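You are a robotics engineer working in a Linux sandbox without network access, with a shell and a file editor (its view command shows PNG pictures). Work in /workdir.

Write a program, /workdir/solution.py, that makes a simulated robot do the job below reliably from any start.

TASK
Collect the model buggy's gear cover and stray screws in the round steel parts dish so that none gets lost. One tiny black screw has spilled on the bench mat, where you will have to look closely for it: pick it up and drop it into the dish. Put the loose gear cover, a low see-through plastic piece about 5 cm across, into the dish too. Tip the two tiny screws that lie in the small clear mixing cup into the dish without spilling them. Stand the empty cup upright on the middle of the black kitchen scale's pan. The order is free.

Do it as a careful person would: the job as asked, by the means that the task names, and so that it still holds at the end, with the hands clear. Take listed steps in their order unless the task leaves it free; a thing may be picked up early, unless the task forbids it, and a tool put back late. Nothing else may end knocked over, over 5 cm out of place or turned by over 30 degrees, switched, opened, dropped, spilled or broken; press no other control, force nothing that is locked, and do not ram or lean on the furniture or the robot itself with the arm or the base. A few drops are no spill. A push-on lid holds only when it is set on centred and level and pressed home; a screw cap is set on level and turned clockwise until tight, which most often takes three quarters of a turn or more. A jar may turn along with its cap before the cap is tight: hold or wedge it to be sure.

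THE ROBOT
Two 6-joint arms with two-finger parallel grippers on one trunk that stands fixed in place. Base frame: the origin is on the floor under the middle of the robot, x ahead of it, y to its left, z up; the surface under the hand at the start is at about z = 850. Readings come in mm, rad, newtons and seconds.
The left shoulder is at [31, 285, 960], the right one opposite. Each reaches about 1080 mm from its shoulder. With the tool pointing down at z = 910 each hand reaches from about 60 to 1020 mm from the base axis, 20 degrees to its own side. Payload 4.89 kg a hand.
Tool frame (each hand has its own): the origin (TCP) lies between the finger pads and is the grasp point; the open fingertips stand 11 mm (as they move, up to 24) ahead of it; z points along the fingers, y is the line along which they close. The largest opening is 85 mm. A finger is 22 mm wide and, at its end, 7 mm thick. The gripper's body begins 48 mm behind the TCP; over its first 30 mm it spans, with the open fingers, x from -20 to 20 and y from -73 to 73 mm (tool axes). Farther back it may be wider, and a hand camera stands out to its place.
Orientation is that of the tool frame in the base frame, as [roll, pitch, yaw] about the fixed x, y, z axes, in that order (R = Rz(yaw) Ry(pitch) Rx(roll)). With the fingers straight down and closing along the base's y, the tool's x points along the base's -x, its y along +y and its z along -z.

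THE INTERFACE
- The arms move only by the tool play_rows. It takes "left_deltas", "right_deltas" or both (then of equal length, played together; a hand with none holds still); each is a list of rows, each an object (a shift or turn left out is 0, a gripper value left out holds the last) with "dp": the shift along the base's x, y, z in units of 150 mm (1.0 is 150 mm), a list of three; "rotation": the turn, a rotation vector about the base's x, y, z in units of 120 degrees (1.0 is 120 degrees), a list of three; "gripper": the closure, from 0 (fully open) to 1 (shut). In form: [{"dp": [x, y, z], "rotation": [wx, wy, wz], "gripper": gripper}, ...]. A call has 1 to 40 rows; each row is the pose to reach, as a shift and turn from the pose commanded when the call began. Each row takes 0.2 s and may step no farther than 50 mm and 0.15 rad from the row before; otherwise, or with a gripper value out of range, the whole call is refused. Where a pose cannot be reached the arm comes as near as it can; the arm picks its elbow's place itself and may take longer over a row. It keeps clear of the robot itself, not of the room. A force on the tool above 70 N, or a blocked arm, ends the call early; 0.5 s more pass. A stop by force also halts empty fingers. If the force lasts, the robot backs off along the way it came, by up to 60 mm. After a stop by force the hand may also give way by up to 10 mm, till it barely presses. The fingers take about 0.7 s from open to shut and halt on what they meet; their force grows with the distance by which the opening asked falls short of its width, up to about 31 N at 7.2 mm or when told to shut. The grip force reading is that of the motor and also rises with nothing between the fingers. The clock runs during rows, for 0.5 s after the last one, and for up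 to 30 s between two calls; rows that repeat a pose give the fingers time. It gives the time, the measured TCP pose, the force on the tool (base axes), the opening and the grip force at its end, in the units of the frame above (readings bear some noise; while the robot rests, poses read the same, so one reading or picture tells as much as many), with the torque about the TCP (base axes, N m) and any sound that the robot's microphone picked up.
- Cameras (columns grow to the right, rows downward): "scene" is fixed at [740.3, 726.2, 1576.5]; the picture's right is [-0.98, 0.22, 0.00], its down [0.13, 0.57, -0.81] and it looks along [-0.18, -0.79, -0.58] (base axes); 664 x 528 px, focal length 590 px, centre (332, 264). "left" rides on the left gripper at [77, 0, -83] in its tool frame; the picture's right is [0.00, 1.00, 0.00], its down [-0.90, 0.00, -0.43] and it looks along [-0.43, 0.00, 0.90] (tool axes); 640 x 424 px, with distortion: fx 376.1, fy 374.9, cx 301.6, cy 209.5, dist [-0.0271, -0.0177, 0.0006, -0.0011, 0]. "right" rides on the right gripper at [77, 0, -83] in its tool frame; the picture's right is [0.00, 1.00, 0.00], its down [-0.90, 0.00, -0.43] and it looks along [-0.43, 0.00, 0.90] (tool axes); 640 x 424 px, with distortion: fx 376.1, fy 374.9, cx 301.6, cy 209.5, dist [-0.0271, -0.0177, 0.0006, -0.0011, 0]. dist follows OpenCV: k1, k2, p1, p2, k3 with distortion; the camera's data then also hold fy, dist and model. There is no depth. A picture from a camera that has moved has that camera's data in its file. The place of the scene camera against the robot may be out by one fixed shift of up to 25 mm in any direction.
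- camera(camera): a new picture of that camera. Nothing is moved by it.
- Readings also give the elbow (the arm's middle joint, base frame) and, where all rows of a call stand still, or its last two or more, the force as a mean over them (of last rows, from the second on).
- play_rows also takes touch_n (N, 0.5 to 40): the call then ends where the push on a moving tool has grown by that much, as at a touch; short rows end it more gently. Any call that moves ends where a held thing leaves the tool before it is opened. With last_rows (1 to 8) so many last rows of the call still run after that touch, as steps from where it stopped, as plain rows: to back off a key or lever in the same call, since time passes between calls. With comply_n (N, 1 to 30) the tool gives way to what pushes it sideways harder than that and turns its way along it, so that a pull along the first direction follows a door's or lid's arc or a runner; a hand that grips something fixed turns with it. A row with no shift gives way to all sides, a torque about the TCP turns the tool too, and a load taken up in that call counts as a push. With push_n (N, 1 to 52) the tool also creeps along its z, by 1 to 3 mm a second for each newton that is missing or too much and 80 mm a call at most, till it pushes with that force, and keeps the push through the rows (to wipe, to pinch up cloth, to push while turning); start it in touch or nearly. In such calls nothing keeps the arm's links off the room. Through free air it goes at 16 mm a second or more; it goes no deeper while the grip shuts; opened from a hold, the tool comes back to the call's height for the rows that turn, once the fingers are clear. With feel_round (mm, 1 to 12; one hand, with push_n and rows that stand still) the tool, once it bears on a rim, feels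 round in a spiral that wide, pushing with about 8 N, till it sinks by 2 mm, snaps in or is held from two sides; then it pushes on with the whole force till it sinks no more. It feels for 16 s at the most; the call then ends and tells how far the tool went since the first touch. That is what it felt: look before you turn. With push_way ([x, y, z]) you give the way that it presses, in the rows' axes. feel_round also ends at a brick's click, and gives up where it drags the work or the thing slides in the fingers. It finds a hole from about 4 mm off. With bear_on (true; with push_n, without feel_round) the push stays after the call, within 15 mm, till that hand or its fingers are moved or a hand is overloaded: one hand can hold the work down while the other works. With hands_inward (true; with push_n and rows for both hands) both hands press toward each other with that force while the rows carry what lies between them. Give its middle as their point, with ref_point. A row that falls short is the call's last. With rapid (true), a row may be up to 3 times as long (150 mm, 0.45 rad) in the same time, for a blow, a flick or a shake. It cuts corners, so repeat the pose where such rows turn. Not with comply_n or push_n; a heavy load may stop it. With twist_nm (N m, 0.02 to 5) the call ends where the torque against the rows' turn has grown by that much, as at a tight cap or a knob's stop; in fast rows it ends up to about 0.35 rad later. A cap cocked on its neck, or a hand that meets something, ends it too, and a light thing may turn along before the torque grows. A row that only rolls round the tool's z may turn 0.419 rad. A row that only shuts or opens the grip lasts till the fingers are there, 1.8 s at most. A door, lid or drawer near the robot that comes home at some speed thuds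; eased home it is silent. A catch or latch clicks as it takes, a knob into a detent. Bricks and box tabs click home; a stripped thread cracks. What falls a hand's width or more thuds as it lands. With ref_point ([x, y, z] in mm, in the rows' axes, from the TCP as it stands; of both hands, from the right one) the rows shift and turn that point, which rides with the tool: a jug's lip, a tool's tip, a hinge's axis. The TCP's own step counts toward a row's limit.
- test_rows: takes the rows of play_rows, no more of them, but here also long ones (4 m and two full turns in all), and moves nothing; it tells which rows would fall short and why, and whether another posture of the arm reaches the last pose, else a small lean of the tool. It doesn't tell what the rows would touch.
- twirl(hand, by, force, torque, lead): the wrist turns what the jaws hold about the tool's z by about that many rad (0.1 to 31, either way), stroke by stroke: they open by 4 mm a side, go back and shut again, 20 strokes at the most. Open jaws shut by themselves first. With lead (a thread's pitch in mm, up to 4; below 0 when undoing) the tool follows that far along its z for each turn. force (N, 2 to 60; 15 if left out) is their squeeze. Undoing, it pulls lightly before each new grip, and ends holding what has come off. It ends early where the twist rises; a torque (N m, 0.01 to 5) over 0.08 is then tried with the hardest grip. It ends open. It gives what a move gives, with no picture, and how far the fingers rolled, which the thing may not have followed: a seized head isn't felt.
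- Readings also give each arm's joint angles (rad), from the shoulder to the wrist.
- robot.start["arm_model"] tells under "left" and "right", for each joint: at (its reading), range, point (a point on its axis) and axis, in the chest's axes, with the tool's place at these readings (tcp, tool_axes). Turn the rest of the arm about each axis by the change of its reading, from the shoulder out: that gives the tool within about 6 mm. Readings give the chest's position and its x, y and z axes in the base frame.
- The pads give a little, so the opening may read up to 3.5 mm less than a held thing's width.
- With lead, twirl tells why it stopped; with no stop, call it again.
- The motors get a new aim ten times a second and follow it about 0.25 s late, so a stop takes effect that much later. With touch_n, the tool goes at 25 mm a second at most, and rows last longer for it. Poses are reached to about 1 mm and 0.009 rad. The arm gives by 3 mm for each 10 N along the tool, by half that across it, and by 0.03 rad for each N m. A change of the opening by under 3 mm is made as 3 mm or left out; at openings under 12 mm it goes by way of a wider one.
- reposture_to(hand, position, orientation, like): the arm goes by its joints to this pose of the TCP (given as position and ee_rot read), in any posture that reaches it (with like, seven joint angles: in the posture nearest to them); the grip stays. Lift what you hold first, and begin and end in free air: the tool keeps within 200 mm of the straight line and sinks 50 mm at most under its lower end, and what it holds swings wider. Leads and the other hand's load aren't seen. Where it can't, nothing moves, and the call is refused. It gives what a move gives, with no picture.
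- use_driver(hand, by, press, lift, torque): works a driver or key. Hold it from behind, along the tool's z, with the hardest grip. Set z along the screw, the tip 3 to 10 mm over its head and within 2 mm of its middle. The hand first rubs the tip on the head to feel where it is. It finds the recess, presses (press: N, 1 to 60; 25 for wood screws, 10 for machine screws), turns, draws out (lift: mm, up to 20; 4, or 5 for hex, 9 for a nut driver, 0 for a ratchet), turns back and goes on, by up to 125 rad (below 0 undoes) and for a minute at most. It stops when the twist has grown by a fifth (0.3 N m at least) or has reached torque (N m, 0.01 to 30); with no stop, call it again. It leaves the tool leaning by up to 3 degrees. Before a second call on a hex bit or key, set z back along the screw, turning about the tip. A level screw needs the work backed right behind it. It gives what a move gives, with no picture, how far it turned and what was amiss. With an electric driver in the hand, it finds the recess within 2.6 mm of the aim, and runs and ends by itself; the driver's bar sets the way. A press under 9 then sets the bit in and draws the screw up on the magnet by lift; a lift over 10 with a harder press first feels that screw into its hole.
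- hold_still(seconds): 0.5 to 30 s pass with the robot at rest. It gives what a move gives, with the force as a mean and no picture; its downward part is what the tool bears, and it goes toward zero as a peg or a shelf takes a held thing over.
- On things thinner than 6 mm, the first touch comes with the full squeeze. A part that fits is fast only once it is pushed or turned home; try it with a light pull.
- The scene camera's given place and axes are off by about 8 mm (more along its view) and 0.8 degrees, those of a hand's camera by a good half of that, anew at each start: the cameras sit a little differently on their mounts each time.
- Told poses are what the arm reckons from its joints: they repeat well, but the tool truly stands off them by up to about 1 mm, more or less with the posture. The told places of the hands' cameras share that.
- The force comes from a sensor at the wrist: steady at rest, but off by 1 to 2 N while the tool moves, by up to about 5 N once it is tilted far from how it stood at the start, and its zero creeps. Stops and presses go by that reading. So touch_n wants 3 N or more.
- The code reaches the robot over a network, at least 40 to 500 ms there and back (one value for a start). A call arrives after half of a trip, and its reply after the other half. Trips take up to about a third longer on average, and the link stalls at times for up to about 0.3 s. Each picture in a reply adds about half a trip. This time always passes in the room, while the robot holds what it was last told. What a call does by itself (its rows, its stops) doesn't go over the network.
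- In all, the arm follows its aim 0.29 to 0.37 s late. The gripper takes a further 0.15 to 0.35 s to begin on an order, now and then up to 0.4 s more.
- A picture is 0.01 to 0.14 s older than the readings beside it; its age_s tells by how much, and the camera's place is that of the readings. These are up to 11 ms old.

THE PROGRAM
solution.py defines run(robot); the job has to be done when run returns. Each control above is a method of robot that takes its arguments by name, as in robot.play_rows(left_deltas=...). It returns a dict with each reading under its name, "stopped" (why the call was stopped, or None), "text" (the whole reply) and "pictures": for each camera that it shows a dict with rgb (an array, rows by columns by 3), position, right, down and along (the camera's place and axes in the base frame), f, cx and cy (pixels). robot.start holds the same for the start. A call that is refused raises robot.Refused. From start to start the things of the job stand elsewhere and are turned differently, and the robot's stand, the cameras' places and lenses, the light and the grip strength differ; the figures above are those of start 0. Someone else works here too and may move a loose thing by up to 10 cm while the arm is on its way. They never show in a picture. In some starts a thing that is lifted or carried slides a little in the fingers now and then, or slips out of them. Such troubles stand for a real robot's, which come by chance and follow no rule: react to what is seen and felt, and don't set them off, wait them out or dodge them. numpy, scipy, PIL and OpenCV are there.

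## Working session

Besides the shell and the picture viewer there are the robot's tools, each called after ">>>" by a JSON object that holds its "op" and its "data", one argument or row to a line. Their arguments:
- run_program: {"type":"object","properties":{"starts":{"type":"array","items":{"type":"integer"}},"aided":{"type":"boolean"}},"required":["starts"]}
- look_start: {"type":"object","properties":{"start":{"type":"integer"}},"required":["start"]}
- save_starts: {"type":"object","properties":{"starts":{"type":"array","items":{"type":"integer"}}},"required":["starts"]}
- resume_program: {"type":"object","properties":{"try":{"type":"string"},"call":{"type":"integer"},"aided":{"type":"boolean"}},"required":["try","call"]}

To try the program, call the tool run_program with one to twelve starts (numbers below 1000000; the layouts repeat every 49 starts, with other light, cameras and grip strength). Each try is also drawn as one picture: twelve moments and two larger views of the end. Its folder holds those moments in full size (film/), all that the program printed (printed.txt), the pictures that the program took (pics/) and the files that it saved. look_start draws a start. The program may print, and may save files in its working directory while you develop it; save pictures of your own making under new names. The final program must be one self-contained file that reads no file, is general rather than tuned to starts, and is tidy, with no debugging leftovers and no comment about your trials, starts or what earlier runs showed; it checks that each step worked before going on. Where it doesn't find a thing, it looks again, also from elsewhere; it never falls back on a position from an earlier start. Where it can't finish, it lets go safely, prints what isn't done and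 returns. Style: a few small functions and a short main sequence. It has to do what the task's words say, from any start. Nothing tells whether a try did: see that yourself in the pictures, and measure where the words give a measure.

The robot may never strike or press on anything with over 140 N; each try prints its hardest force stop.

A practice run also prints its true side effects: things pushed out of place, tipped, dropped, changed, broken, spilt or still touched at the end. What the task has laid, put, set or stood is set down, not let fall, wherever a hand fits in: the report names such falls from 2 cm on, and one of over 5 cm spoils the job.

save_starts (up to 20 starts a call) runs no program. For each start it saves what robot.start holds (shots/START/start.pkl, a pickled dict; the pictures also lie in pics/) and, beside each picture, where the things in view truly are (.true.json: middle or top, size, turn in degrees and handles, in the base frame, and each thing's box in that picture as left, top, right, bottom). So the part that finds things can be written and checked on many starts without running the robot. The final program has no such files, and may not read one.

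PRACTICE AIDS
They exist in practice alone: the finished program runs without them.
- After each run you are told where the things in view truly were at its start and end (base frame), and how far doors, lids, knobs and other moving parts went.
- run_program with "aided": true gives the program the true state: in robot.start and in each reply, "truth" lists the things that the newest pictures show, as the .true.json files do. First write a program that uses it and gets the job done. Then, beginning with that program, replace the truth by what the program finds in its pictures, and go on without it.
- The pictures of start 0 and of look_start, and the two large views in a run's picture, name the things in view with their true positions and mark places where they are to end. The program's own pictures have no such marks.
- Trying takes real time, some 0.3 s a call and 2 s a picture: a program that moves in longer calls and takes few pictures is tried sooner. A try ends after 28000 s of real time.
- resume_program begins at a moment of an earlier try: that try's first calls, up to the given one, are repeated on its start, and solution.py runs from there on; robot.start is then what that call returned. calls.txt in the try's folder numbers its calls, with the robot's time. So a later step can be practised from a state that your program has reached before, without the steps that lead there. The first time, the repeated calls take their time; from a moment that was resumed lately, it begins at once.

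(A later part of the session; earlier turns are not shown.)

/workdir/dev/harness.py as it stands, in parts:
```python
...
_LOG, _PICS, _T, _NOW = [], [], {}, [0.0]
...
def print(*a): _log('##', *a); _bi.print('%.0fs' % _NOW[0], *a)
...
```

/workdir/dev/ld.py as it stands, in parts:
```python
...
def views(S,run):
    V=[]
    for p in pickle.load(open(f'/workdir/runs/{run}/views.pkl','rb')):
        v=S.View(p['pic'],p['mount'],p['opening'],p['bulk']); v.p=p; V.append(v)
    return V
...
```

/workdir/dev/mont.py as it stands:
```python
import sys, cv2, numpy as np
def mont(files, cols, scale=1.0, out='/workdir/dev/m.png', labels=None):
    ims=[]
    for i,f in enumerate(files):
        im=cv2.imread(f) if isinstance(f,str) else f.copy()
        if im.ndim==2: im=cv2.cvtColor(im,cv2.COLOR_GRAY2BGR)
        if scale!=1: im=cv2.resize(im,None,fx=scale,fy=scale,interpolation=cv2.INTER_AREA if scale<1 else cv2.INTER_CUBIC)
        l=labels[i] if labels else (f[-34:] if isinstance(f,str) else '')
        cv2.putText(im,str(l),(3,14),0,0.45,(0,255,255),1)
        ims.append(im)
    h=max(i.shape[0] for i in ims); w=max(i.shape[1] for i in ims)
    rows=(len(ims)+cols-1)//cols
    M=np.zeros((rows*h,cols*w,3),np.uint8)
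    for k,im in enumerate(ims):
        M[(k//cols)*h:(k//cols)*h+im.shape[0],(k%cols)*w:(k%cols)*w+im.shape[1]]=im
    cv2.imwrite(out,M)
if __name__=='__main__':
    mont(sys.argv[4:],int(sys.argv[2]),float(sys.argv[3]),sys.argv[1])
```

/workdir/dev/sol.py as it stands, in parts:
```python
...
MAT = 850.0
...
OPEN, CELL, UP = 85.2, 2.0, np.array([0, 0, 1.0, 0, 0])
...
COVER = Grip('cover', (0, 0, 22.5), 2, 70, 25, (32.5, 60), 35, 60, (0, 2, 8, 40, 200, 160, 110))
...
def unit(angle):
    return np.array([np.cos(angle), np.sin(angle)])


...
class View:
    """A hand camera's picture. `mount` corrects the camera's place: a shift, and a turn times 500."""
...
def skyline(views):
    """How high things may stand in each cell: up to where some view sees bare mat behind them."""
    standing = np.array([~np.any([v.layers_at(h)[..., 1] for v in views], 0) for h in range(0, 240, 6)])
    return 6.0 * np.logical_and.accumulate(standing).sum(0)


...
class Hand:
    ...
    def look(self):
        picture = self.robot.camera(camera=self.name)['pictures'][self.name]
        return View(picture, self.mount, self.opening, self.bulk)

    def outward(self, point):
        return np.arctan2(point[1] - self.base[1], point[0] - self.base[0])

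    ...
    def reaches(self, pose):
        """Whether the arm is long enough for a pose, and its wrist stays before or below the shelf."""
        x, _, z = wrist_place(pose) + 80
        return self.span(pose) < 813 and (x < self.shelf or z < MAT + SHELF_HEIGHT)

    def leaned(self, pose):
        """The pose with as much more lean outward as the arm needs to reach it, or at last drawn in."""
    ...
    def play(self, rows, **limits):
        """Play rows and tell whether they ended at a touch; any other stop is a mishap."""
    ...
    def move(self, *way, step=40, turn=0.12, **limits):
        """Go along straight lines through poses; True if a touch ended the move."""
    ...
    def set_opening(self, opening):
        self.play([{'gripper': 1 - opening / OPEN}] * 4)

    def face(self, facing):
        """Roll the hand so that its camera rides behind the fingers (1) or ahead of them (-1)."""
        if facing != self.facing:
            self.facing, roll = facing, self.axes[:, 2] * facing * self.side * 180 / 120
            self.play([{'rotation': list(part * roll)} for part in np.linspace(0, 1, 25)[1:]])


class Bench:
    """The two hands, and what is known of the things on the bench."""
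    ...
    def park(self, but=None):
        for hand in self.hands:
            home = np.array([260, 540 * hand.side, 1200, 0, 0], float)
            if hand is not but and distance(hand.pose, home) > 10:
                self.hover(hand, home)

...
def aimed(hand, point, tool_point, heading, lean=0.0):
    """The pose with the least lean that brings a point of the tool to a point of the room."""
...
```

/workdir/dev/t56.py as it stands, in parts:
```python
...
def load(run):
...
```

```bash
cd /workdir && cp dev/sol.py solution.py; for s in 40 94 31 15 37 9; do echo == $s; grep -h "edge\|cost\|face\|cover\|hover\|grip 25\|##\|short \|STOP" runs/050_start$s/log.txt | cut -c1-140 | tail -18; done
```

```text
== 40
 421.2 p51 grip pose cover left [ 288. -298.  888.   -2.    0.] turn 70 [-20, -20, -20, -20]
 421.2 p51 grip pose cover left [883. -54. 877.  40.  33.] turn 70 [7, 7, 7, 1]
 429.5 p51 hover [882. -54. 905.  38.  33.]
 436.3 p51 grip 25 35.3
 450.7 p51 ## collect_cover: the arm cannot reach its place
 457.0 p51 hover [883. -54. 915.  35.  33.]
 466.9 p51 cost left 1 260.6
 466.9 p51 cost right 1 655.9
 483.2 p51 hover [ 879.  -52. 1038.   24.   17.]
 484.7 p52 find cover 1 [892.  -40.    0.5] score 0.82 err [-2.  1.]
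 484.7 p52 cover lie [890. -45.   1.] err [-4. -4.] angle err 4
 484.7 p52 grip pose cover right [890. -45. 875.  44.   1.] turn 20 [-130, -130, -131, -173]
 484.7 p52 grip pose cover right [ 288. -298.  888.   -2.    0.] turn -30 [-20, -20, -20, -20]
 484.7 p52 grip pose cover right [890. -45. 875.  44.   1.] turn 20 [-130, -130, -131, -173]
 490.5 p52 hover [ 889.  -45. 1026.   44.   12.]
 502.1 p52 grip 25 34.9
 514.4 p53 grip pose cover right [ 270. -314.  889.   27.    1.] turn 0 [-20, -20, -20, -20]
 533.0 p54 cover in dish True
== 94
1073.6 p224 cover lie [1133.   151.     2.1] err [ 8. -7.] angle err -110
1073.6 p224 ## collect_cover: the cover is out of reach
1083.9 p226 edge 452.0
1150.7 p252 find cover 26 None score 0.41 err None
1150.7 p252 ## collect_cover: the cover was not found
1169.6 p254 edge 454.0
1235.2 p280 find cover 26 None score 0.45 err None
1235.2 p280 ## collect_cover: the cover was not found
1253.7 p282 edge 452.0
1319.6 p308 find cover 26 None score 0.42 err None
1319.6 p308 ## collect_cover: the cover was not found
1341.2 p310 edge 452.0
1408.4 p336 find cover 26 None score 0.42 err None
1408.4 p336 ## collect_cover: the cover was not found
1428.4 p338 edge 452.0
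1493.5 p364 find cover 26 None score 0.42 err None
1493.5 p364 ## collect_cover: the cover was not found
1493.5 p364 ## Not done: collect_cover.
== 31
 150.2 p32 hover [876.   9. 887.  38.   4.]
 157.5 p32 short [876.   9. 873.  37.   4.] [876.   9. 875.  37.   4.]
 161.7 p32 short [876.   9. 882.  37.   4.] [876.  10. 880.  37.   4.]
 285.0 p43 cost left 1 213.0
 285.0 p43 cost right 1 inf
 298.2 p43 hover [1024.  214. 1046.  -12.   29.]
 299.8 p44 find cover 1 [1034.   210.    -0.8] score 0.86 err [1. 1.]
 299.8 p44 cover lie [1030.   215.     5.4] err [-3.  6.] angle err -1
 299.8 p44 grip pose cover left [1027.  218.  877.  -42.   22.] turn -30 [8, 3, -29, -84]
 299.8 p44 cost left -1 47.8
 299.8 p44 cost left 1 139.2
 308.9 p44 face -1 [1023.  214.  955.  -12.   22.] [0.058, 1.223, 0.0, 0.253, 1.864, 1.501, 3.002]
 308.9 p44 grip pose cover left [ 526. -316.  888. -148.    0.] turn -90 [-20, -20, -20, -20]
 308.9 p44 grip pose cover left [1027.  216.  877.  -22.   20.] turn -10 [8, 3, -3, -15]
 311.8 p44 hover [1027.  216.  910.  -22.   21.]
 318.6 p44 grip 25 34.7
 329.9 p45 grip pose cover left [ 507. -317.  891.  -59.   20.] turn 0 [-20, -20, -20, -20]
 364.1 p46 cover in dish True
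== 15
  89.7 p28 find cover 26 [954.  -60.   -1.3] score 0.77 err [3. 2.]
 131.6 p28 hover [801.  39. 995. -27.  -0.]
 136.5 p29 hover [815.  48. 908. -10.   0.]
 143.1 p30 hover [814.  60. 902.   8.   0.]
 318.2 p43 cost left 1 176.5
 318.2 p43 cost right 1 37.6
 325.4 p43 hover [960. -58. 961.  22.  19.]
 327.0 p44 find cover 1 [952. -62.  -1.] score 0.91 err [1. 0.]
 327.0 p44 cover lie [948.  -57.    5.2] err [-3.  5.] angle err 3
 327.0 p44 grip pose cover right [947. -61. 877.  82.  25.] turn 60 [8, 8, 8, 8]
 327.0 p44 cost right -1 54.6
 327.0 p44 cost right 1 54.6
 327.0 p44 grip pose cover right [ 426. -172.  888.    4.    0.] turn -30 [-20, -20, -20, -20]
 327.0 p44 grip pose cover right [947. -61. 877.  82.  25.] turn 60 [8, 8, 8, 8]
 335.0 p44 hover [948. -62. 904.  78.  25.]
 342.6 p44 grip 25 36.5
 353.7 p45 grip pose cover right [ 419. -155.  891.   36.   25.] turn 0 [-20, -20, -20, -20]
 375.0 p46 cover in dish True
== 37
 122.8 p30 hover [890. -14. 908.  59.   7.]
 127.9 p31 hover [908. -52. 907. -10.   7.]
 134.7 p32 hover [873. -46. 894.  45.  -0.]
 142.8 p32 short [872. -46. 873.  44.   0.] [872. -46. 875.  44.   0.]
 275.9 p43 cost left 1 inf
 275.9 p43 cost right 1 33.8
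 282.7 p43 hover [1041. -170.  985.   15.   32.]
 284.2 p44 find cover 1 [1052.  -166.     0.3] score 0.83 err [6. 1.]
 284.2 p44 cover lie [1052.  -167.     3.1] err [6. 0.] angle err -3
 284.2 p44 grip pose cover right [1047. -167.  877.    4.   29.] turn -10 [8, 8, 8, 8]
 284.2 p44 cost right -1 31.3
 284.2 p44 cost right 1 31.3
 284.2 p44 grip pose cover right [ 492. -266.  888.   -0.    0.] turn -20 [-20, -20, -20, -20]
 284.2 p44 grip pose cover right [1047. -167.  877.    4.   29.] turn -10 [8, 8, 8, 8]
 291.1 p44 hover [1048. -167.  900.    4.   30.]
 297.8 p44 grip 25 34.3
 307.9 p45 grip pose cover right [ 489. -248.  891.   22.   29.] turn 0 [-20, -20, -20, -20]
 327.7 p46 cover in dish True
== 9
 105.8 p29 hover [851. -18. 908.  44.   0.]
 110.9 p30 hover [842.  -9. 903.  61.  -0.]
 115.7 p31 hover [863. -52. 902.  -8.  -0.]
 121.9 p32 hover [820. -47. 894.  37.   0.]
 130.1 p32 short [822. -46. 872.  36.  -0.] [822. -46. 874.  36.   0.]
 134.2 p32 short [821. -46. 881.  36.   0.] [821. -46. 879.  36.   0.]
 251.4 p43 cost left 1 124.9
 251.4 p43 cost right 1 inf
 264.1 p43 hover [ 993.  199. 1085.  -13.   29.]
 266.0 p44 find cover 1 [982.  202.   -0.5] score 0.85 err [0. 2.]
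 266.0 p44 cover lie [979.  206.    5.4] err [-3.  6.] angle err -6
 266.0 p44 grip pose cover left [978. 207. 876. -23.   9.] turn -10 [8, 8, -10, -28]
 266.0 p44 grip pose cover left [ 430. -244.  888.   -1.    0.] turn 60 [-20, -20, -20, -20]
 266.0 p44 grip pose cover left [978. 207. 876. -23.   9.] turn -10 [8, 8, -10, -28]
 271.2 p44 hover [978. 207. 915. -23.  11.]
 278.1 p44 grip 25 34.8
 289.7 p45 grip pose cover left [ 412. -236.  890.  -62.    8.] turn 0 [-20, -20, -20, -20]
 317.8 p46 cover in dish True
```

```bash
cd /workdir; echo == 40; awk '$1>170 && $1<425' runs/050_start40/log.txt | cut -c1-150; echo == 94; awk '$1>255 && $1<375' runs/050_start94/log.txt | cut -c1-170
```

```text
== 40
 178.0 p36 find scale 2 [342. 290.   0.] score 0.87 err [2. 0.]
 185.6 p37 find cup 1 [380. 126.   0.] score 0.94 err [-2.  1.]
 185.6 p37 grip pose cup right [379. 124. 889.  60.  50.] turn 0 [20, 20, 20, 20]
 195.5 p37 grip 37 43.9
 197.6 p37 detour [378.8 124.1] [ 333.4 -186.9] [ 288. -298.]
 206.3 p37 ## empty_cup: the arm cannot reach its place
 206.3 p37 detour [ 339.7 -142. ] [359.3  -9. ] [378.9 124.1]
 214.5 p37 touch [379. 124. 873.  60.  50.] [379. 124. 889.  60.  50.]
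 228.6 p39 find scale 2 [342. 290.   0.] score 0.87 err [2. 0.]
 241.1 p41 cup lie floor 0 0.45 [380.9 128.1   0. ] 0 err [-0.1  1.1] true {'tilt': 0, 'yaw': -65.0}
 241.1 p41 grip pose cup right [380. 126. 889.  60.  50.] turn 0 [20, 20, 20, 20]
 252.3 p41 grip 37 43.9
 254.4 p41 detour [379.3 126.2] [333.6 -60.9] [ 288. -298.]
 264.4 p42 find dish 1 [ 292. -298.    0.] score 0.40 err [ 2. -1.]
 280.2 p42 grip pose cup right [359. 288. 907.  67.  50.] turn 0 [17, 17, 17, 17]
 280.2 p42 detour [ 285.2 -284.6] [297.2 -98.4] [359.1 287.9]
 292.3 p42 touch [359. 288. 891.  67.  50.] [360. 288. 906.  67.  50.]
 306.1 p44 find scale 2 [342. 290.   0.] score 0.87 err [2. 0.]
 317.3 p46 cup lie floor 18 0.84 [358.5 292.3   0. ] 0 err [-1.5  1.3] true {'tilt': 0, 'yaw': -60.0}
 317.3 p46 floor 16 ['0.00', '0.00', '0.00']
 326.0 p47 find dish 1 [ 288. -298.    0.] score 0.73 err [-2. -1.]
 326.0 p47 floor 64 [30.5 14.5] [ 13.5 -14.5] [-7.5  9.5] ['0.44', '0.18', '0.18']
 326.0 p47 cost left 1 21.6
 326.0 p47 cost right 1 183.5
 337.7 p47 hover [ 824.  -33. 1040.  -30.   18.]
 339.0 p48 find cover 1 [876.  -56.   -1.6] score 0.86 err [-2.  0.]
 339.0 p48 cover lie [877.  -62.    1.6] err [-1. -6.] angle err -1
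 339.0 p48 grip pose cover left [873. -65. 877.  39.  30.] turn 70 [7, 7, 2, 2]
 339.0 p48 cost left -1 448.0
 339.0 p48 cost left 1 135.8
 339.0 p48 grip pose cover left [ 288. -298.  888.   -2.    0.] turn 70 [-20, -20, -20, -20]
 339.0 p48 grip pose cover left [873. -65. 877.  39.  30.] turn 70 [7, 7, 2, 2]
 345.8 p48 hover [873. -66. 906.  37.  30.]
 352.4 p48 grip 25 34.6
 355.1 p48 STOP stopped in row 6 (left hand): the held thing left the tool; the commanded pose is now the measured one [871.9, -65.3, 886.0] [260.4, -
 355.1 p48 ## collect_cover: the cover slipped out of the fingers
 361.2 p48 cost left 1 33.1
 361.2 p48 cost right 1 341.6
 365.0 p48 hover [ 831.  -29. 1040.  -31.   18.]
 366.3 p49 find cover 1 [888.  -50.    1.3] score 0.89 err [ 1. -3.]
 369.4 p49 hover [ 856.  -42. 1026.  -13.   14.]
 370.7 p50 find cover 1 [888. -48.   1.] score 0.89 err [ 1. -1.]
 370.7 p50 cover lie [885.  -52.    1.2] err [-2. -5.] angle err -4
 370.7 p50 grip pose cover left [881. -56. 877.  40.  33.] turn 70 [7, 7, 2, -4]
 370.7 p50 cost left -1 792.0
 370.7 p50 cost left 1 51.0
 370.7 p50 grip pose cover left [ 288. -298.  888.   -2.    0.] turn 70 [-20, -20, -20, -20]
 370.7 p50 grip pose cover left [881. -56. 877.  40.  33.] turn 70 [7, 7, 2, -4]
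 377.5 p50 hover [880. -56. 905.  38.  33.]
 384.3 p50 grip 25 34.6
 386.4 p50 detour [881.3 -55.6] [565.9 -71.4] [ 300.5 -337.2]
 398.1 p50 ## collect_cover: the arm cannot reach its place
 398.1 p50 detour [ 323.1 -314.3] [576.9 -60.3] [880.7 -56.4]
 404.0 p50 hover [881. -56. 915.  36.  33.]
 409.6 p50 touch [881. -56. 862.  40.  33.] [880. -57. 878.  40.  33.]
 415.8 p50 cost left 1 75.7
 415.8 p50 cost right 1 526.2
 419.9 p50 hover [ 839.  -21. 1039.  -29.   18.]
 421.2 p51 find cover 1 [888.  -50.    0.5] score 0.81 err [-2. -5.]
 421.2 p51 cover lie [887. -50.   1.] err [-3. -5.] angle err -4
 421.2 p51 grip pose cover left [883. -54. 877.  40.  33.] turn 70 [7, 7, 7, 1]
 421.2 p51 cost left -1 814.5
 421.2 p51 cost left 1 43.5
 421.2 p51 grip pose cover left [ 288. -298.  888.   -2.    0.] turn 70 [-20, -20, -20, -20]
 421.2 p51 grip pose cover left [883. -54. 877.  40.  33.] turn 70 [7, 7, 7, 1]
== 94
 256.6 p42 cup lie floor 18 0.57 [606.1 190.2   0. ] 0 err [-1.9 -0.8] true {'tilt': 0, 'yaw': -158.0}
 256.6 p42 floor 16 ['0.00', '0.00', '0.00']
 264.5 p43 find dish 1 [ 530. -240.    0.] score 0.76 err [-2. -2.]
 264.5 p43 floor 64 [17.5  6.5] [-20.5 -20. ] [39.5 -3.5] ['0.28', '0.25', '0.24']
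 264.5 p43 cost left 1 318.9
 264.5 p43 cost right 1 inf
 277.5 p43 hover [1025.  223. 1052.  -12.   30.]
 279.0 p44 find cover 1 [1078.   212.     0.3] score 0.88 err [0. 1.]
 279.0 p44 cover lie [1070.   210.     0.3] err [-8. -1.] angle err -2
 279.0 p44 grip pose cover left [1065.  213.  877.  -32.   33.] turn -20 [-39, -57, -69, -75]
 279.0 p44 cost left -1 175.1
 279.0 p44 cost left 1 388.2
 288.4 p44 face -1 [1025.  223. 1001.  -12.   25.] [0.049, 1.169, 0.0, 0.271, 1.881, 1.503, 2.998]
 288.4 p44 grip pose cover left [ 530. -240.  888. -145.    0.] turn -90 [-20, -20, -20, -20]
 288.4 p44 grip pose cover left [1065.  212.  877.  -22.   31.] turn -10 [-8, -20, -32, -50]
 291.7 p44 hover [1061.  212.  974.  -22.   34.]
 301.8 p44 grip 25 32.6
 303.8 p44 short [1065.  213.  886.  -22.   31.] [1065.  213.  884.  -22.   31.]
 303.8 p44 detour [1065.3  212.9] [810.7  28.2] [ 506.1 -206.5]
 305.6 p44 STOP stopped in row 4 (left hand): the held thing left the tool; the commanded pose is now the measured one [1059.4, 214.0, 985.1] [260.5, -539.5, 1200.2]
 305.6 p44 SOUND thud
 305.6 p44 ## collect_cover: the cover slipped out of the fingers
 317.2 p44 cost left 1 239.4
 317.2 p44 cost right 1 inf
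 319.9 p44 hover [1019.  220. 1012.  -12.   24.]
 321.1 p45 find cover 1 None score 0.54 err None
 324.3 p45 hover [ 964.  167. 1078.  -16.   21.]
 327.5 p46 hover [ 941.  237. 1089.  -12.   14.]
 330.7 p47 hover [ 991.  291. 1078.   -8.   21.]
 331.9 p48 find cover 3 [1122.  154.   -1.] score 0.59 err [-3. -4.]
 336.8 p48 hover [1036.  151. 1012.    3.   35.]
 338.0 p49 find cover 1 None score 0.58 err None
 341.2 p49 hover [ 988.  123. 1065.  -18.   28.]
 344.4 p50 hover [ 966.  193. 1079.  -14.   20.]
 347.7 p51 hover [1019.  244. 1065.  -10.   27.]
 348.9 p52 find cover 3 [1122.  156.   -1.] score 0.59 err [-3. -2.]
 352.7 p52 hover [1050.  198. 1001.  -31.   36.]
 353.9 p53 find cover 1 None score 0.47 err None
 358.6 p53 hover [ 988.  125. 1065.  -18.   27.]
 361.8 p54 hover [ 965.  195. 1080.  -14.   20.]
 365.1 p55 hover [1019.  246. 1064.  -10.   28.]
 366.3 p56 find cover 3 [1122.  156.   -1.] score 0.59 err [-3. -2.]
 370.1 p56 hover [1034.  164. 1013.   -5.   33.]
 371.4 p57 find cover 1 [1122.  156.   -1.] score 0.64 err [-3. -2.]
 371.4 p57 cover lie [1133.   151.     2.1] err [ 8. -7.] angle err -110
 371.4 p57 ## collect_cover: the cover is out of reach
 371.4 p57 cost left 1 inf
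 371.4 p57 cost right 1 inf
```

```bash
cd /workdir && cat > dev/hm.py <<'E'
import sys,pickle,numpy as np,cv2
sys.path.insert(0,'/workdir/dev')
import sol
from mont import mont
ims=[]
for r in sys.argv[1:]:
    P=pickle.load(open(r+'/views.pkl','rb'))
    V=[sol.View(p['pic'],p['mount'],p['opening'],p['bulk']) for p in P[2:28]]
    t=sol.skyline(V)
    ims.append(cv2.applyColorMap(t.astype(np.uint8),cv2.COLORMAP_JET)[::-1,::-1].copy())
    pickle.dump(t,open('/workdir/dev/tops_%s.pkl'%r.split('start')[-1],'wb'))
mont(ims,2,1.0)
E
python3 dev/hm.py runs/050_start40 runs/050_start94
```

```text
(no output)
```

View /workdir/dev/m.png

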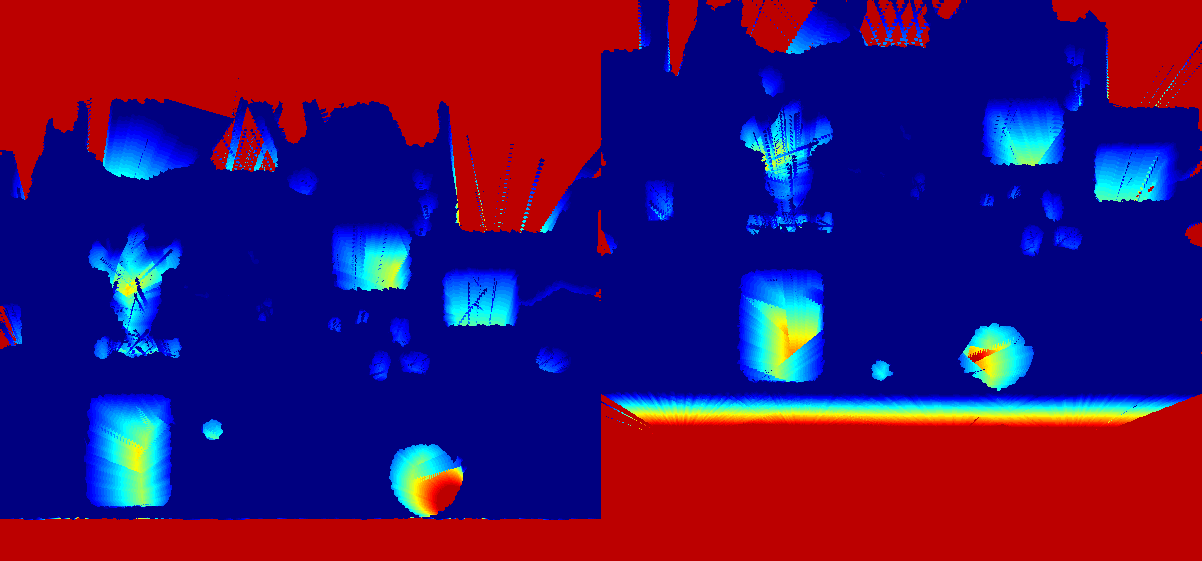

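```bash
cd /workdir && cat dev/c_sum.py; sed -n '/^def run/,$p' runs/040_start*/solution.py 2>/dev/null | head -5; for r in 037 038 039 040; do ls -d runs/${r}_* | tr '\n' ' '; echo; done; f=$(ls -d runs/040_* | head -1); tail -60 $f/solution.py | cut -c1-200; head -20 $f/printed.txt
```

```text
import sys,pickle,glob,numpy as np
R=[]
for f in sorted(glob.glob(f'/workdir/runs/{sys.argv[1]}_*/trials.pkl')):
    for i,r in enumerate(pickle.load(open(f,'rb'))): r['s']=f.split('start')[1].split('/')[0]+'#%d'%i; R.append(r)
for mode in sorted({r['mode'] for r in R}):
    for lean in sorted({r['lean'] for r in R}):
        rs=sorted((r for r in R if r['mode']==mode and r['lean']==lean),key=lambda r:abs(r['skew']))
        print(mode,lean,' '.join('%d:%s%s'%(abs(r['skew']),'-' if r['w'] is None else round(r['w']),('>%d'%round(r['w2']) if abs(r['w2']-r['w'])>1 else '') if r['ok'] else 'X(%s %s)'%(r['s'],r.get('why',[0,0])[1])) for r in rs))
def run(robot):
    bench = Bench(robot)
    for step in (collect_screw, empty_cup, check_pour, collect_cover):
        attempt(bench, step)
    attempt(bench, empty_cup)  # only looks, unless the cup has been moved meanwhile
runs/037_start52 runs/037_start60 runs/037_start62 runs/037_start74 
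runs/038_start52 runs/038_start62 runs/038_start74 
runs/039_start52 runs/039_start84 
runs/040_start52 
_wrap(_G, 'cup_lie', lambda r, v, p, f: _log('cup lie', 'floor', f, '%.2f' % r[0], r[1], round(np.degrees(r[2])), 'err', _err('cup', r[1]), 'true', {k: _T.get('mixing cup', {}).get(k) for k in ('tilt'
_wrap(_G, 'cover_in_dish', lambda r, v, p: _log('cover in dish', r))
_wrap(_G, 'grip_pose', lambda r, b, h, n, p, *a, **k: _log('grip pose', n.name, h.name, _deg(r), 'turn', round(np.degrees(r[3]-h.outward(p))), [round(clearance(r, gripper_hull(n.wide), b.heights(s, wi
_wrap(Bench, 'detour', lambda r, b, s, g: _log('detour', s[:2], r[:2], g[:2]))
_run = run
def run(robot):
    try: _run(_Robot(robot))
    except Exception: _bi.print(_tb.format_exc())
    finally:
        _bi.print('end %.0fs %d pics' % (_NOW[0], len(_PICS)))
        open('log.txt', 'w').write('\n'.join(_LOG) + '\n'); _pk.dump(_PICS, open('views.pkl', 'wb'))
_wrap(_G, 'cover_lie', lambda r, v, p: _log('cover lie', r, 'err', _err('cover', r), 'angle err', 'clear gear cover' in _T and round((np.degrees(r[2]) - _T['clear gear cover']['yaw'] - 47 + 180) % 360

def _exp(robot):
    rng = np.random.default_rng(SEED)
    bench = Bench(robot); bench.survey()
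    home = spot = np.array(_T['kitchen scale pan']['top'][:2]) + [315, -235]
    hand = bench.hands[1]; bench.park(but=hand); base = SCREW; n = stuck = 0
    while n < N_TRIALS:
        n += 1
        try:
            views = [bench.look_at(hand, spot, 140, a) for a in (.6, -.6)]
            if not [t for t in robot.last['truth'] if t['name'] == 'motor screw']:
                bench.look_at(hand, spot, 300)
                if not [t for t in robot.last['truth'] if t['name'] == 'motor screw']: break
            t = dict(_T['motor screw']); c = np.array(t['centre'][:2])
            if distance(c, spot) > 14: views = [bench.look_at(hand, c, 140, a) for a in (.6, -.6)]
        except Mishap as m: _log('lost', m); break
        screw = screw_lie(views, c)
        stuck = stuck + 1 if distance(c, home) > 25 else 0
        if stuck > 7: break
        f = FACTORS(rng)
        _G['SCREW'] = g = base._replace(point=(f['x'], 0, 24.3))
        pose = grip_pose(bench, hand, g, screw)
        tx = ((np.r_[c, MAT + 1] - pose[:3]) @ tool_axes(*pose[3:]))[0]
        res = dict(f, pic=len(_PICS) - 1, heading=round(np.degrees(pose[3])), lean=round(np.degrees(pose[4])), rel=round((np.degrees(screw[2] - pose[3]) + 180) % 360 - 180), tilt=t['tilt'], tx=round(f
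        spot = screw[:2]
        try:
            bench.hover(hand, pose); hand.set_opening(g.wide); hand.move(pose + 8 * UP, step=5, touch_n=4)
            hand.move(pose - 6 * UP, step=1.5, touch_n=3)
            hand.play([{'dp': [0, 0, -f['press'] / 150]}] * 2)
            res['f'] = robot.last['right_contact_force'][2]; res['z'] = round(float(hand.pose[2] - pose[2]), 1); res['ty'] = round(float(((np.r_[c, MAT] - hand.pose[:3]) @ hand.axes)[1]), 1)
            res['dx'] = round(float(((hand.pose - pose)[:3] @ tool_axes(*pose[3:]))[0]), 1)
            hand.set_opening(0); res['w'] = hand.opening; res['f2'] = robot.last['right_contact_force'][2]; res['g'] = robot.last['right_grip_force']; res['z2'] = round(float(hand.pose[2] - pose[2]), 
            hand.move(hand.leaned(hand.pose + (5 + f['press']) * UP), step=1.5)
            if hand.opening > 0.6:
                hand.move(hand.leaned(hand.pose + 50 * UP), hand.leaned(hand.pose + [-60, 0, 50, .4, 0]))
                if hand.opening > 0.6:
                    res['ok'] = True
                    p = aimed(hand, np.r_[home, MAT + 4], g.point, hand.outward(home) + rng.uniform(-.5, .5))
                    hand.move(hand.leaned(p + 30 * UP), p, step=20); spot = home
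        except Mishap as m:
            res['why'] = str(m)[:90]
        with suppress(Mishap): let_go(hand)
        _log('TRIAL', res)
    _bi.print(n, 'trials')
_run = _exp
N_TRIALS = 36
def FACTORS(rng): return dict(x=float(rng.choice([9.7, 11])), press=int(rng.choice([2, 7])))
SEED = 1
27 trials
end 1000s 81 pics
```

```bash
cd /workdir && for f in runs/03[0-9]_start*/solution.py; do grep -l "mode" $f >/dev/null 2>&1 && grep -q "def _exp" $f && grep -q "skew=" $f && echo $f; done | head; ls runs/*/trials.pkl | head -30; grep -h "grip 25" runs/041_*/log.txt runs/04[78]_*/log.txt | awk '{print $5}' | sort -n | tr '\n' ' '
```

```text
runs/037_start52/solution.py
runs/037_start60/solution.py
runs/037_start62/solution.py
runs/037_start74/solution.py
runs/038_start52/solution.py
runs/038_start62/solution.py
runs/038_start74/solution.py
runs/037_start52/trials.pkl
runs/037_start60/trials.pkl
runs/037_start62/trials.pkl
runs/037_start74/trials.pkl
runs/038_start52/trials.pkl
runs/038_start62/trials.pkl
runs/038_start74/trials.pkl
33.1 33.2 33.5 34.4 34.7 34.7 34.8 34.8 34.8 35.2 35.2 35.2 35.6 35.7 35.9 36.0 
```

```bash
cd /workdir && python3 dev/c_sum.py 037; python3 dev/c_sum.py 038; sed -n '/^def _exp/,$p' runs/038_start52/solution.py
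```

```text
0 0 30:35 31:35 60:47X(74#26 2.8) 71:48 73:49 77:49 78:49 85:51 95:51 103:50 104:49 121:47 122:47X(74#12 13.6) 125:36>34 129:45X(74#30 1.6) 135:35 142:35>33 143:35
0 15 29:35 30:36 36:35 37:35>34 50:35 51:35 57:45 63:44 70:48X(52#0 3.8) 93:50>49 114:48 122:46X(74#10 2.4) 128:36
0 28 45:-X(74#0 0) 54:44 64:47X(74#33 4.0) 69:48 71:48X(74#8 4.0) 101:50 105:49X(60#4 11.1) 115:34 125:43>34 127:36 131:36 137:36 138:35 139:36 147:34 156:34
0 39 26:35 36:34 70:48 109:48 121:-X(74#18 0) 122:-X(62#32 0) 122:46 123:44X(74#16 3.3) 128:36 136:35>33 144:36
5.5 0 43:36 46:35 47:35 51:36 61:36 66:48X(74#7 4.5) 69:48 102:49 109:51>49 122:36 123:36 128:36>34 134:35 150:36>34 154:36
5.5 15 41:36 42:34 44:35>33 70:48 106:49 122:34 125:36 129:35 140:37
5.5 28 54:28X(62#21 2.0) 56:-X(62#7 0) 61:-X(52#1 0) 61:-X(62#1 0) 62:-X(74#29 0) 66:-X(62#19 0) 85:49 107:48 107:48 117:46X(60#7 5.8) 124:34 132:36 135:36 139:36 150:36
5.5 39 29:35 59:34 67:-X(60#35 0) 71:-X(74#5 0) 71:48 85:50 109:48X(74#19 2.6) 113:46 116:34>32 117:49 135:36 139:34>33 143:36 143:-X(62#36 0) 145:36 146:36 147:36
2.5 20 23:35 23:36 26:35 30:34 34:35 35:35 44:34 44:35 45:35 149:36>34 151:36 155:34 156:35 159:35 161:34
2.5 30 17:35 22:35 30:35 34:35 40:34 40:35 41:34 46:34 133:31X(74#34 3.6) 137:36>34 144:36>34 150:36 154:36>34 163:34
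2.5 39 17:35 23:-X(62#22 0) 30:35 30:-X(62#32 0) 31:-X(62#18 0) 33:35 34:35>33 37:35 42:35 44:35 135:-X(74#20 0) 140:35 140:36>34 144:-X(74#18 0) 150:36 153:-X(74#32 0)
5.5 20 19:35 21:36 24:35 25:35 29:35 29:35 32:34 34:34 41:35 42:35 139:37>35 148:36 148:36 158:35 160:35 160:34
5.5 30 15:35 16:35 22:35 24:35 27:35>34 43:35 144:37>34 147:36 148:36 150:36 154:36 157:35 157:35>34
5.5 39 17:-X(62#21 0) 19:35 20:35 20:35 23:35 26:35 27:35 31:35 36:-X(62#33 0) 42:34 133:-X(74#31 0) 143:-X(74#33 0) 161:35 164:35>34
def _exp(robot):
    seed = int(abs(robot.start['left_position'][0]) * 10); rng = np.random.default_rng(seed)
    bench = Bench(robot); bench.survey()
    hand = bench.hand_for(bench.places['cover'])
    bench.places['cover'] = cover_lie(bench.locate(hand, 'cover'), bench.places['cover'])
    free = ndi.distance_transform_edt(bench.heights(4, without=['cover']) <= MAT + 1) * CELL
    free *= (distance(CHART, hand.base) < 800) & (distance(CHART, hand.base) > 550) & (CHART[..., 0] < 900) & (CHART[..., 0] > 450) & (np.abs(CHART[..., 1]) < 350)
    F = CHART.reshape(-1, 2)[free.argmax()]; _log('free', F, free.max()); R = []
    def put(h):
        lean = hand.taken_at[4]
        p = aimed(hand, np.r_[F, MAT + 2 + 11.5 * np.sin(lean)], COVER.point, h, lean)
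        hand.move(p + 14 * UP); hand.move(p - 6 * UP, step=2, touch_n=3); let_go(hand)
    def truth():
        for reach in (200, 340):
            _T.pop('clear gear cover', None); bench.look_at(hand, bench.places['cover'], reach)
            if 'clear gear cover' in _T: break
        t = _T['clear gear cover']; return np.array(t['centre'][:2]), np.radians(t['yaw'] + 47), t['tilt']
    pick_up(bench, hand, COVER, grip_pose(bench, hand, COVER, bench.places['cover']))
    bench.hover(hand, aimed(hand, np.r_[F, MAT + 16], COVER.point, hand.outward(F), hand.taken_at[4])); put(hand.outward(F))
    try:
      for n in range(NTR):
        try:
            c, ax, tilt = truth()
            if tilt > 10 or distance(c, F) > 400: print('tilted or lost', tilt); break
            bench.places['cover'] = np.r_[c, ax]
            if distance(c, F) > 35:
                pick_up(bench, hand, COVER, grip_pose(bench, hand, COVER, np.r_[c - 5.5 * unit(ax), ax]))
                bench.hover(hand, aimed(hand, np.r_[F, MAT + 16], COVER.point, hand.outward(F), hand.taken_at[4])); put(hand.outward(F)); continue
            lean = np.radians(rng.choice([20, 30, 39])); mode = MODES[n % len(MODES)]
            hs = hand.outward(c) + np.radians(np.arange(-50, 51, 2)); want = rng.uniform(15, 48)
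            h = hs[np.argmin(np.abs(np.degrees(np.arcsin(np.abs(np.sin(hs - ax)))) - want))]
            if 50 < np.degrees(np.arcsin(abs(np.sin(h - ax)))) < 78: h = hs[np.argmin(np.abs(np.sin(hs - ax)))]
            pose = aimed(hand, np.r_[c - mode * unit(ax) + rng.normal(0, 1, 2), MAT + 2], COVER.point, h, lean)
            pose[:3] += np.sin(lean) * np.r_[(13 if mode else 15) * unit(h), 11.5]
            rec = dict(mode=mode, lean=round(np.degrees(lean)), skew=round((np.degrees(ax - h) + 180) % 360 - 180), w=None, w2=None, ok=False); R.append(rec)
            try:
                pick_up(bench, hand, COVER, pose); rec['w'] = hand.opening; t0 = _NOW[0]
                a = np.r_[F, MAT + 62, hand.outward(F) + 0.4, lean / 2]; b = a + np.r_[40 * unit(a[3] + 1.57), 0, -0.8, 0]
                hand.move(a, b, a); hand.move(b); hand.move(a, b); hand.move(a)
                rec['w2'] = hand.opening; rec['ok'] = True
                put(hand.outward(F) + rng.uniform(-0.9, 0.9))
            except Mishap as m:
                rec['why'] = str(m)[:30], round(_NOW[0] - t0, 1) if rec['w'] else 0, hand.opening; recover(bench)
            _log('REC', rec)
        except Mishap as m:
            print('other', m); recover(bench)
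    finally:
        _pk.dump(R, open('trials.pkl', 'wb')); print(len(R), 'trials', sum(not r['ok'] for r in R), 'failed')
_run = _exp
NTR, MODES = 44, (2.5, 5.5)
```

```bash
cd /workdir && cat > dev/exp45.py <<'E'

def _exp(robot):
    seed = int(abs(robot.start['left_position'][0]) * 1000 + robot.start['pictures']['left']['rgb'].sum()) % 9999; rng = np.random.default_rng(seed)
    bench = Bench(robot); bench.park(); hand = bench.hands[0]
    up = np.array([1030, 220, 985, -0.21, 0.5])
    hand.move(hand.leaned([800, 250, 1100, -0.21, 0]), hand.leaned(up)); hand.face(-1)
    home = None
    for n in range(12):
        hand.move(hand.leaned(up)); _T.pop('clear gear cover', None); hand.look()
        if 'clear gear cover' not in _T: _bi.print('lost'); break
        t = _T['clear gear cover']; c, ax = np.array(t['centre'][:2]), np.radians(t['yaw'] + 47)
        wide = c - 6.5 * unit(ax); home = wide if home is None else home
        turn, along, dz = rng.choice([-10, 2]), rng.choice([-2, 1, 4]), rng.choice([0, -1.5])
        if n == 0: turn, along, dz = -10, -1.5, 0
        h = hand.outward(wide) + np.radians(turn); point = np.r_[wide, MAT + 2 + dz]
        pose = aimed(hand, point, COVER.point, h)
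        pose = aimed(hand, point + np.sin(pose[4]) * np.r_[13 * unit(h), 11.5] + np.r_[along * unit(h), 0], COVER.point, *pose[3:])
        if not hand.reaches(pose): _bi.print('far', c); break
        rec = f'turn {turn} along {along} dz {dz} c {c} skew {np.degrees(ax - h):.0f} lean {np.degrees(pose[4]):.0f}'
        try:
            hand.set_opening(70); hand.move(hand.leaned(pose + 50 * UP))
            touch = hand.move(pose, step=5, touch_n=4); err = hand.pose - pose
            hand.set_opening(25); w = [hand.opening]; f = robot.last['left_contact_force']; err2 = hand.pose - pose
            hand.move(hand.leaned(hand.pose + 7 * UP), step=1.5); w.append(hand.opening)
            hand.play([{}] * 10); w.append(hand.opening)
            if hand.opening > 27:
                back = pose + np.r_[home - wide, 0, 0, 0]
                hand.move(hand.leaned(back + 7 * UP), step=3); w.append(hand.opening); hand.move(hand.leaned(back), step=2, touch_n=4)
            _bi.print(rec, 'touch', touch, err[:3], err2[:3], 'f', f, 'w', w)
        except Mishap as m: _bi.print(rec, m)
        hand.set_opening(60); hand.move(hand.leaned(hand.pose + 50 * UP), step=15)
_run = _exp
E
cat dev/sol.py dev/harness.py dev/exp45.py > solution.py
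```

```text
(no output)
```

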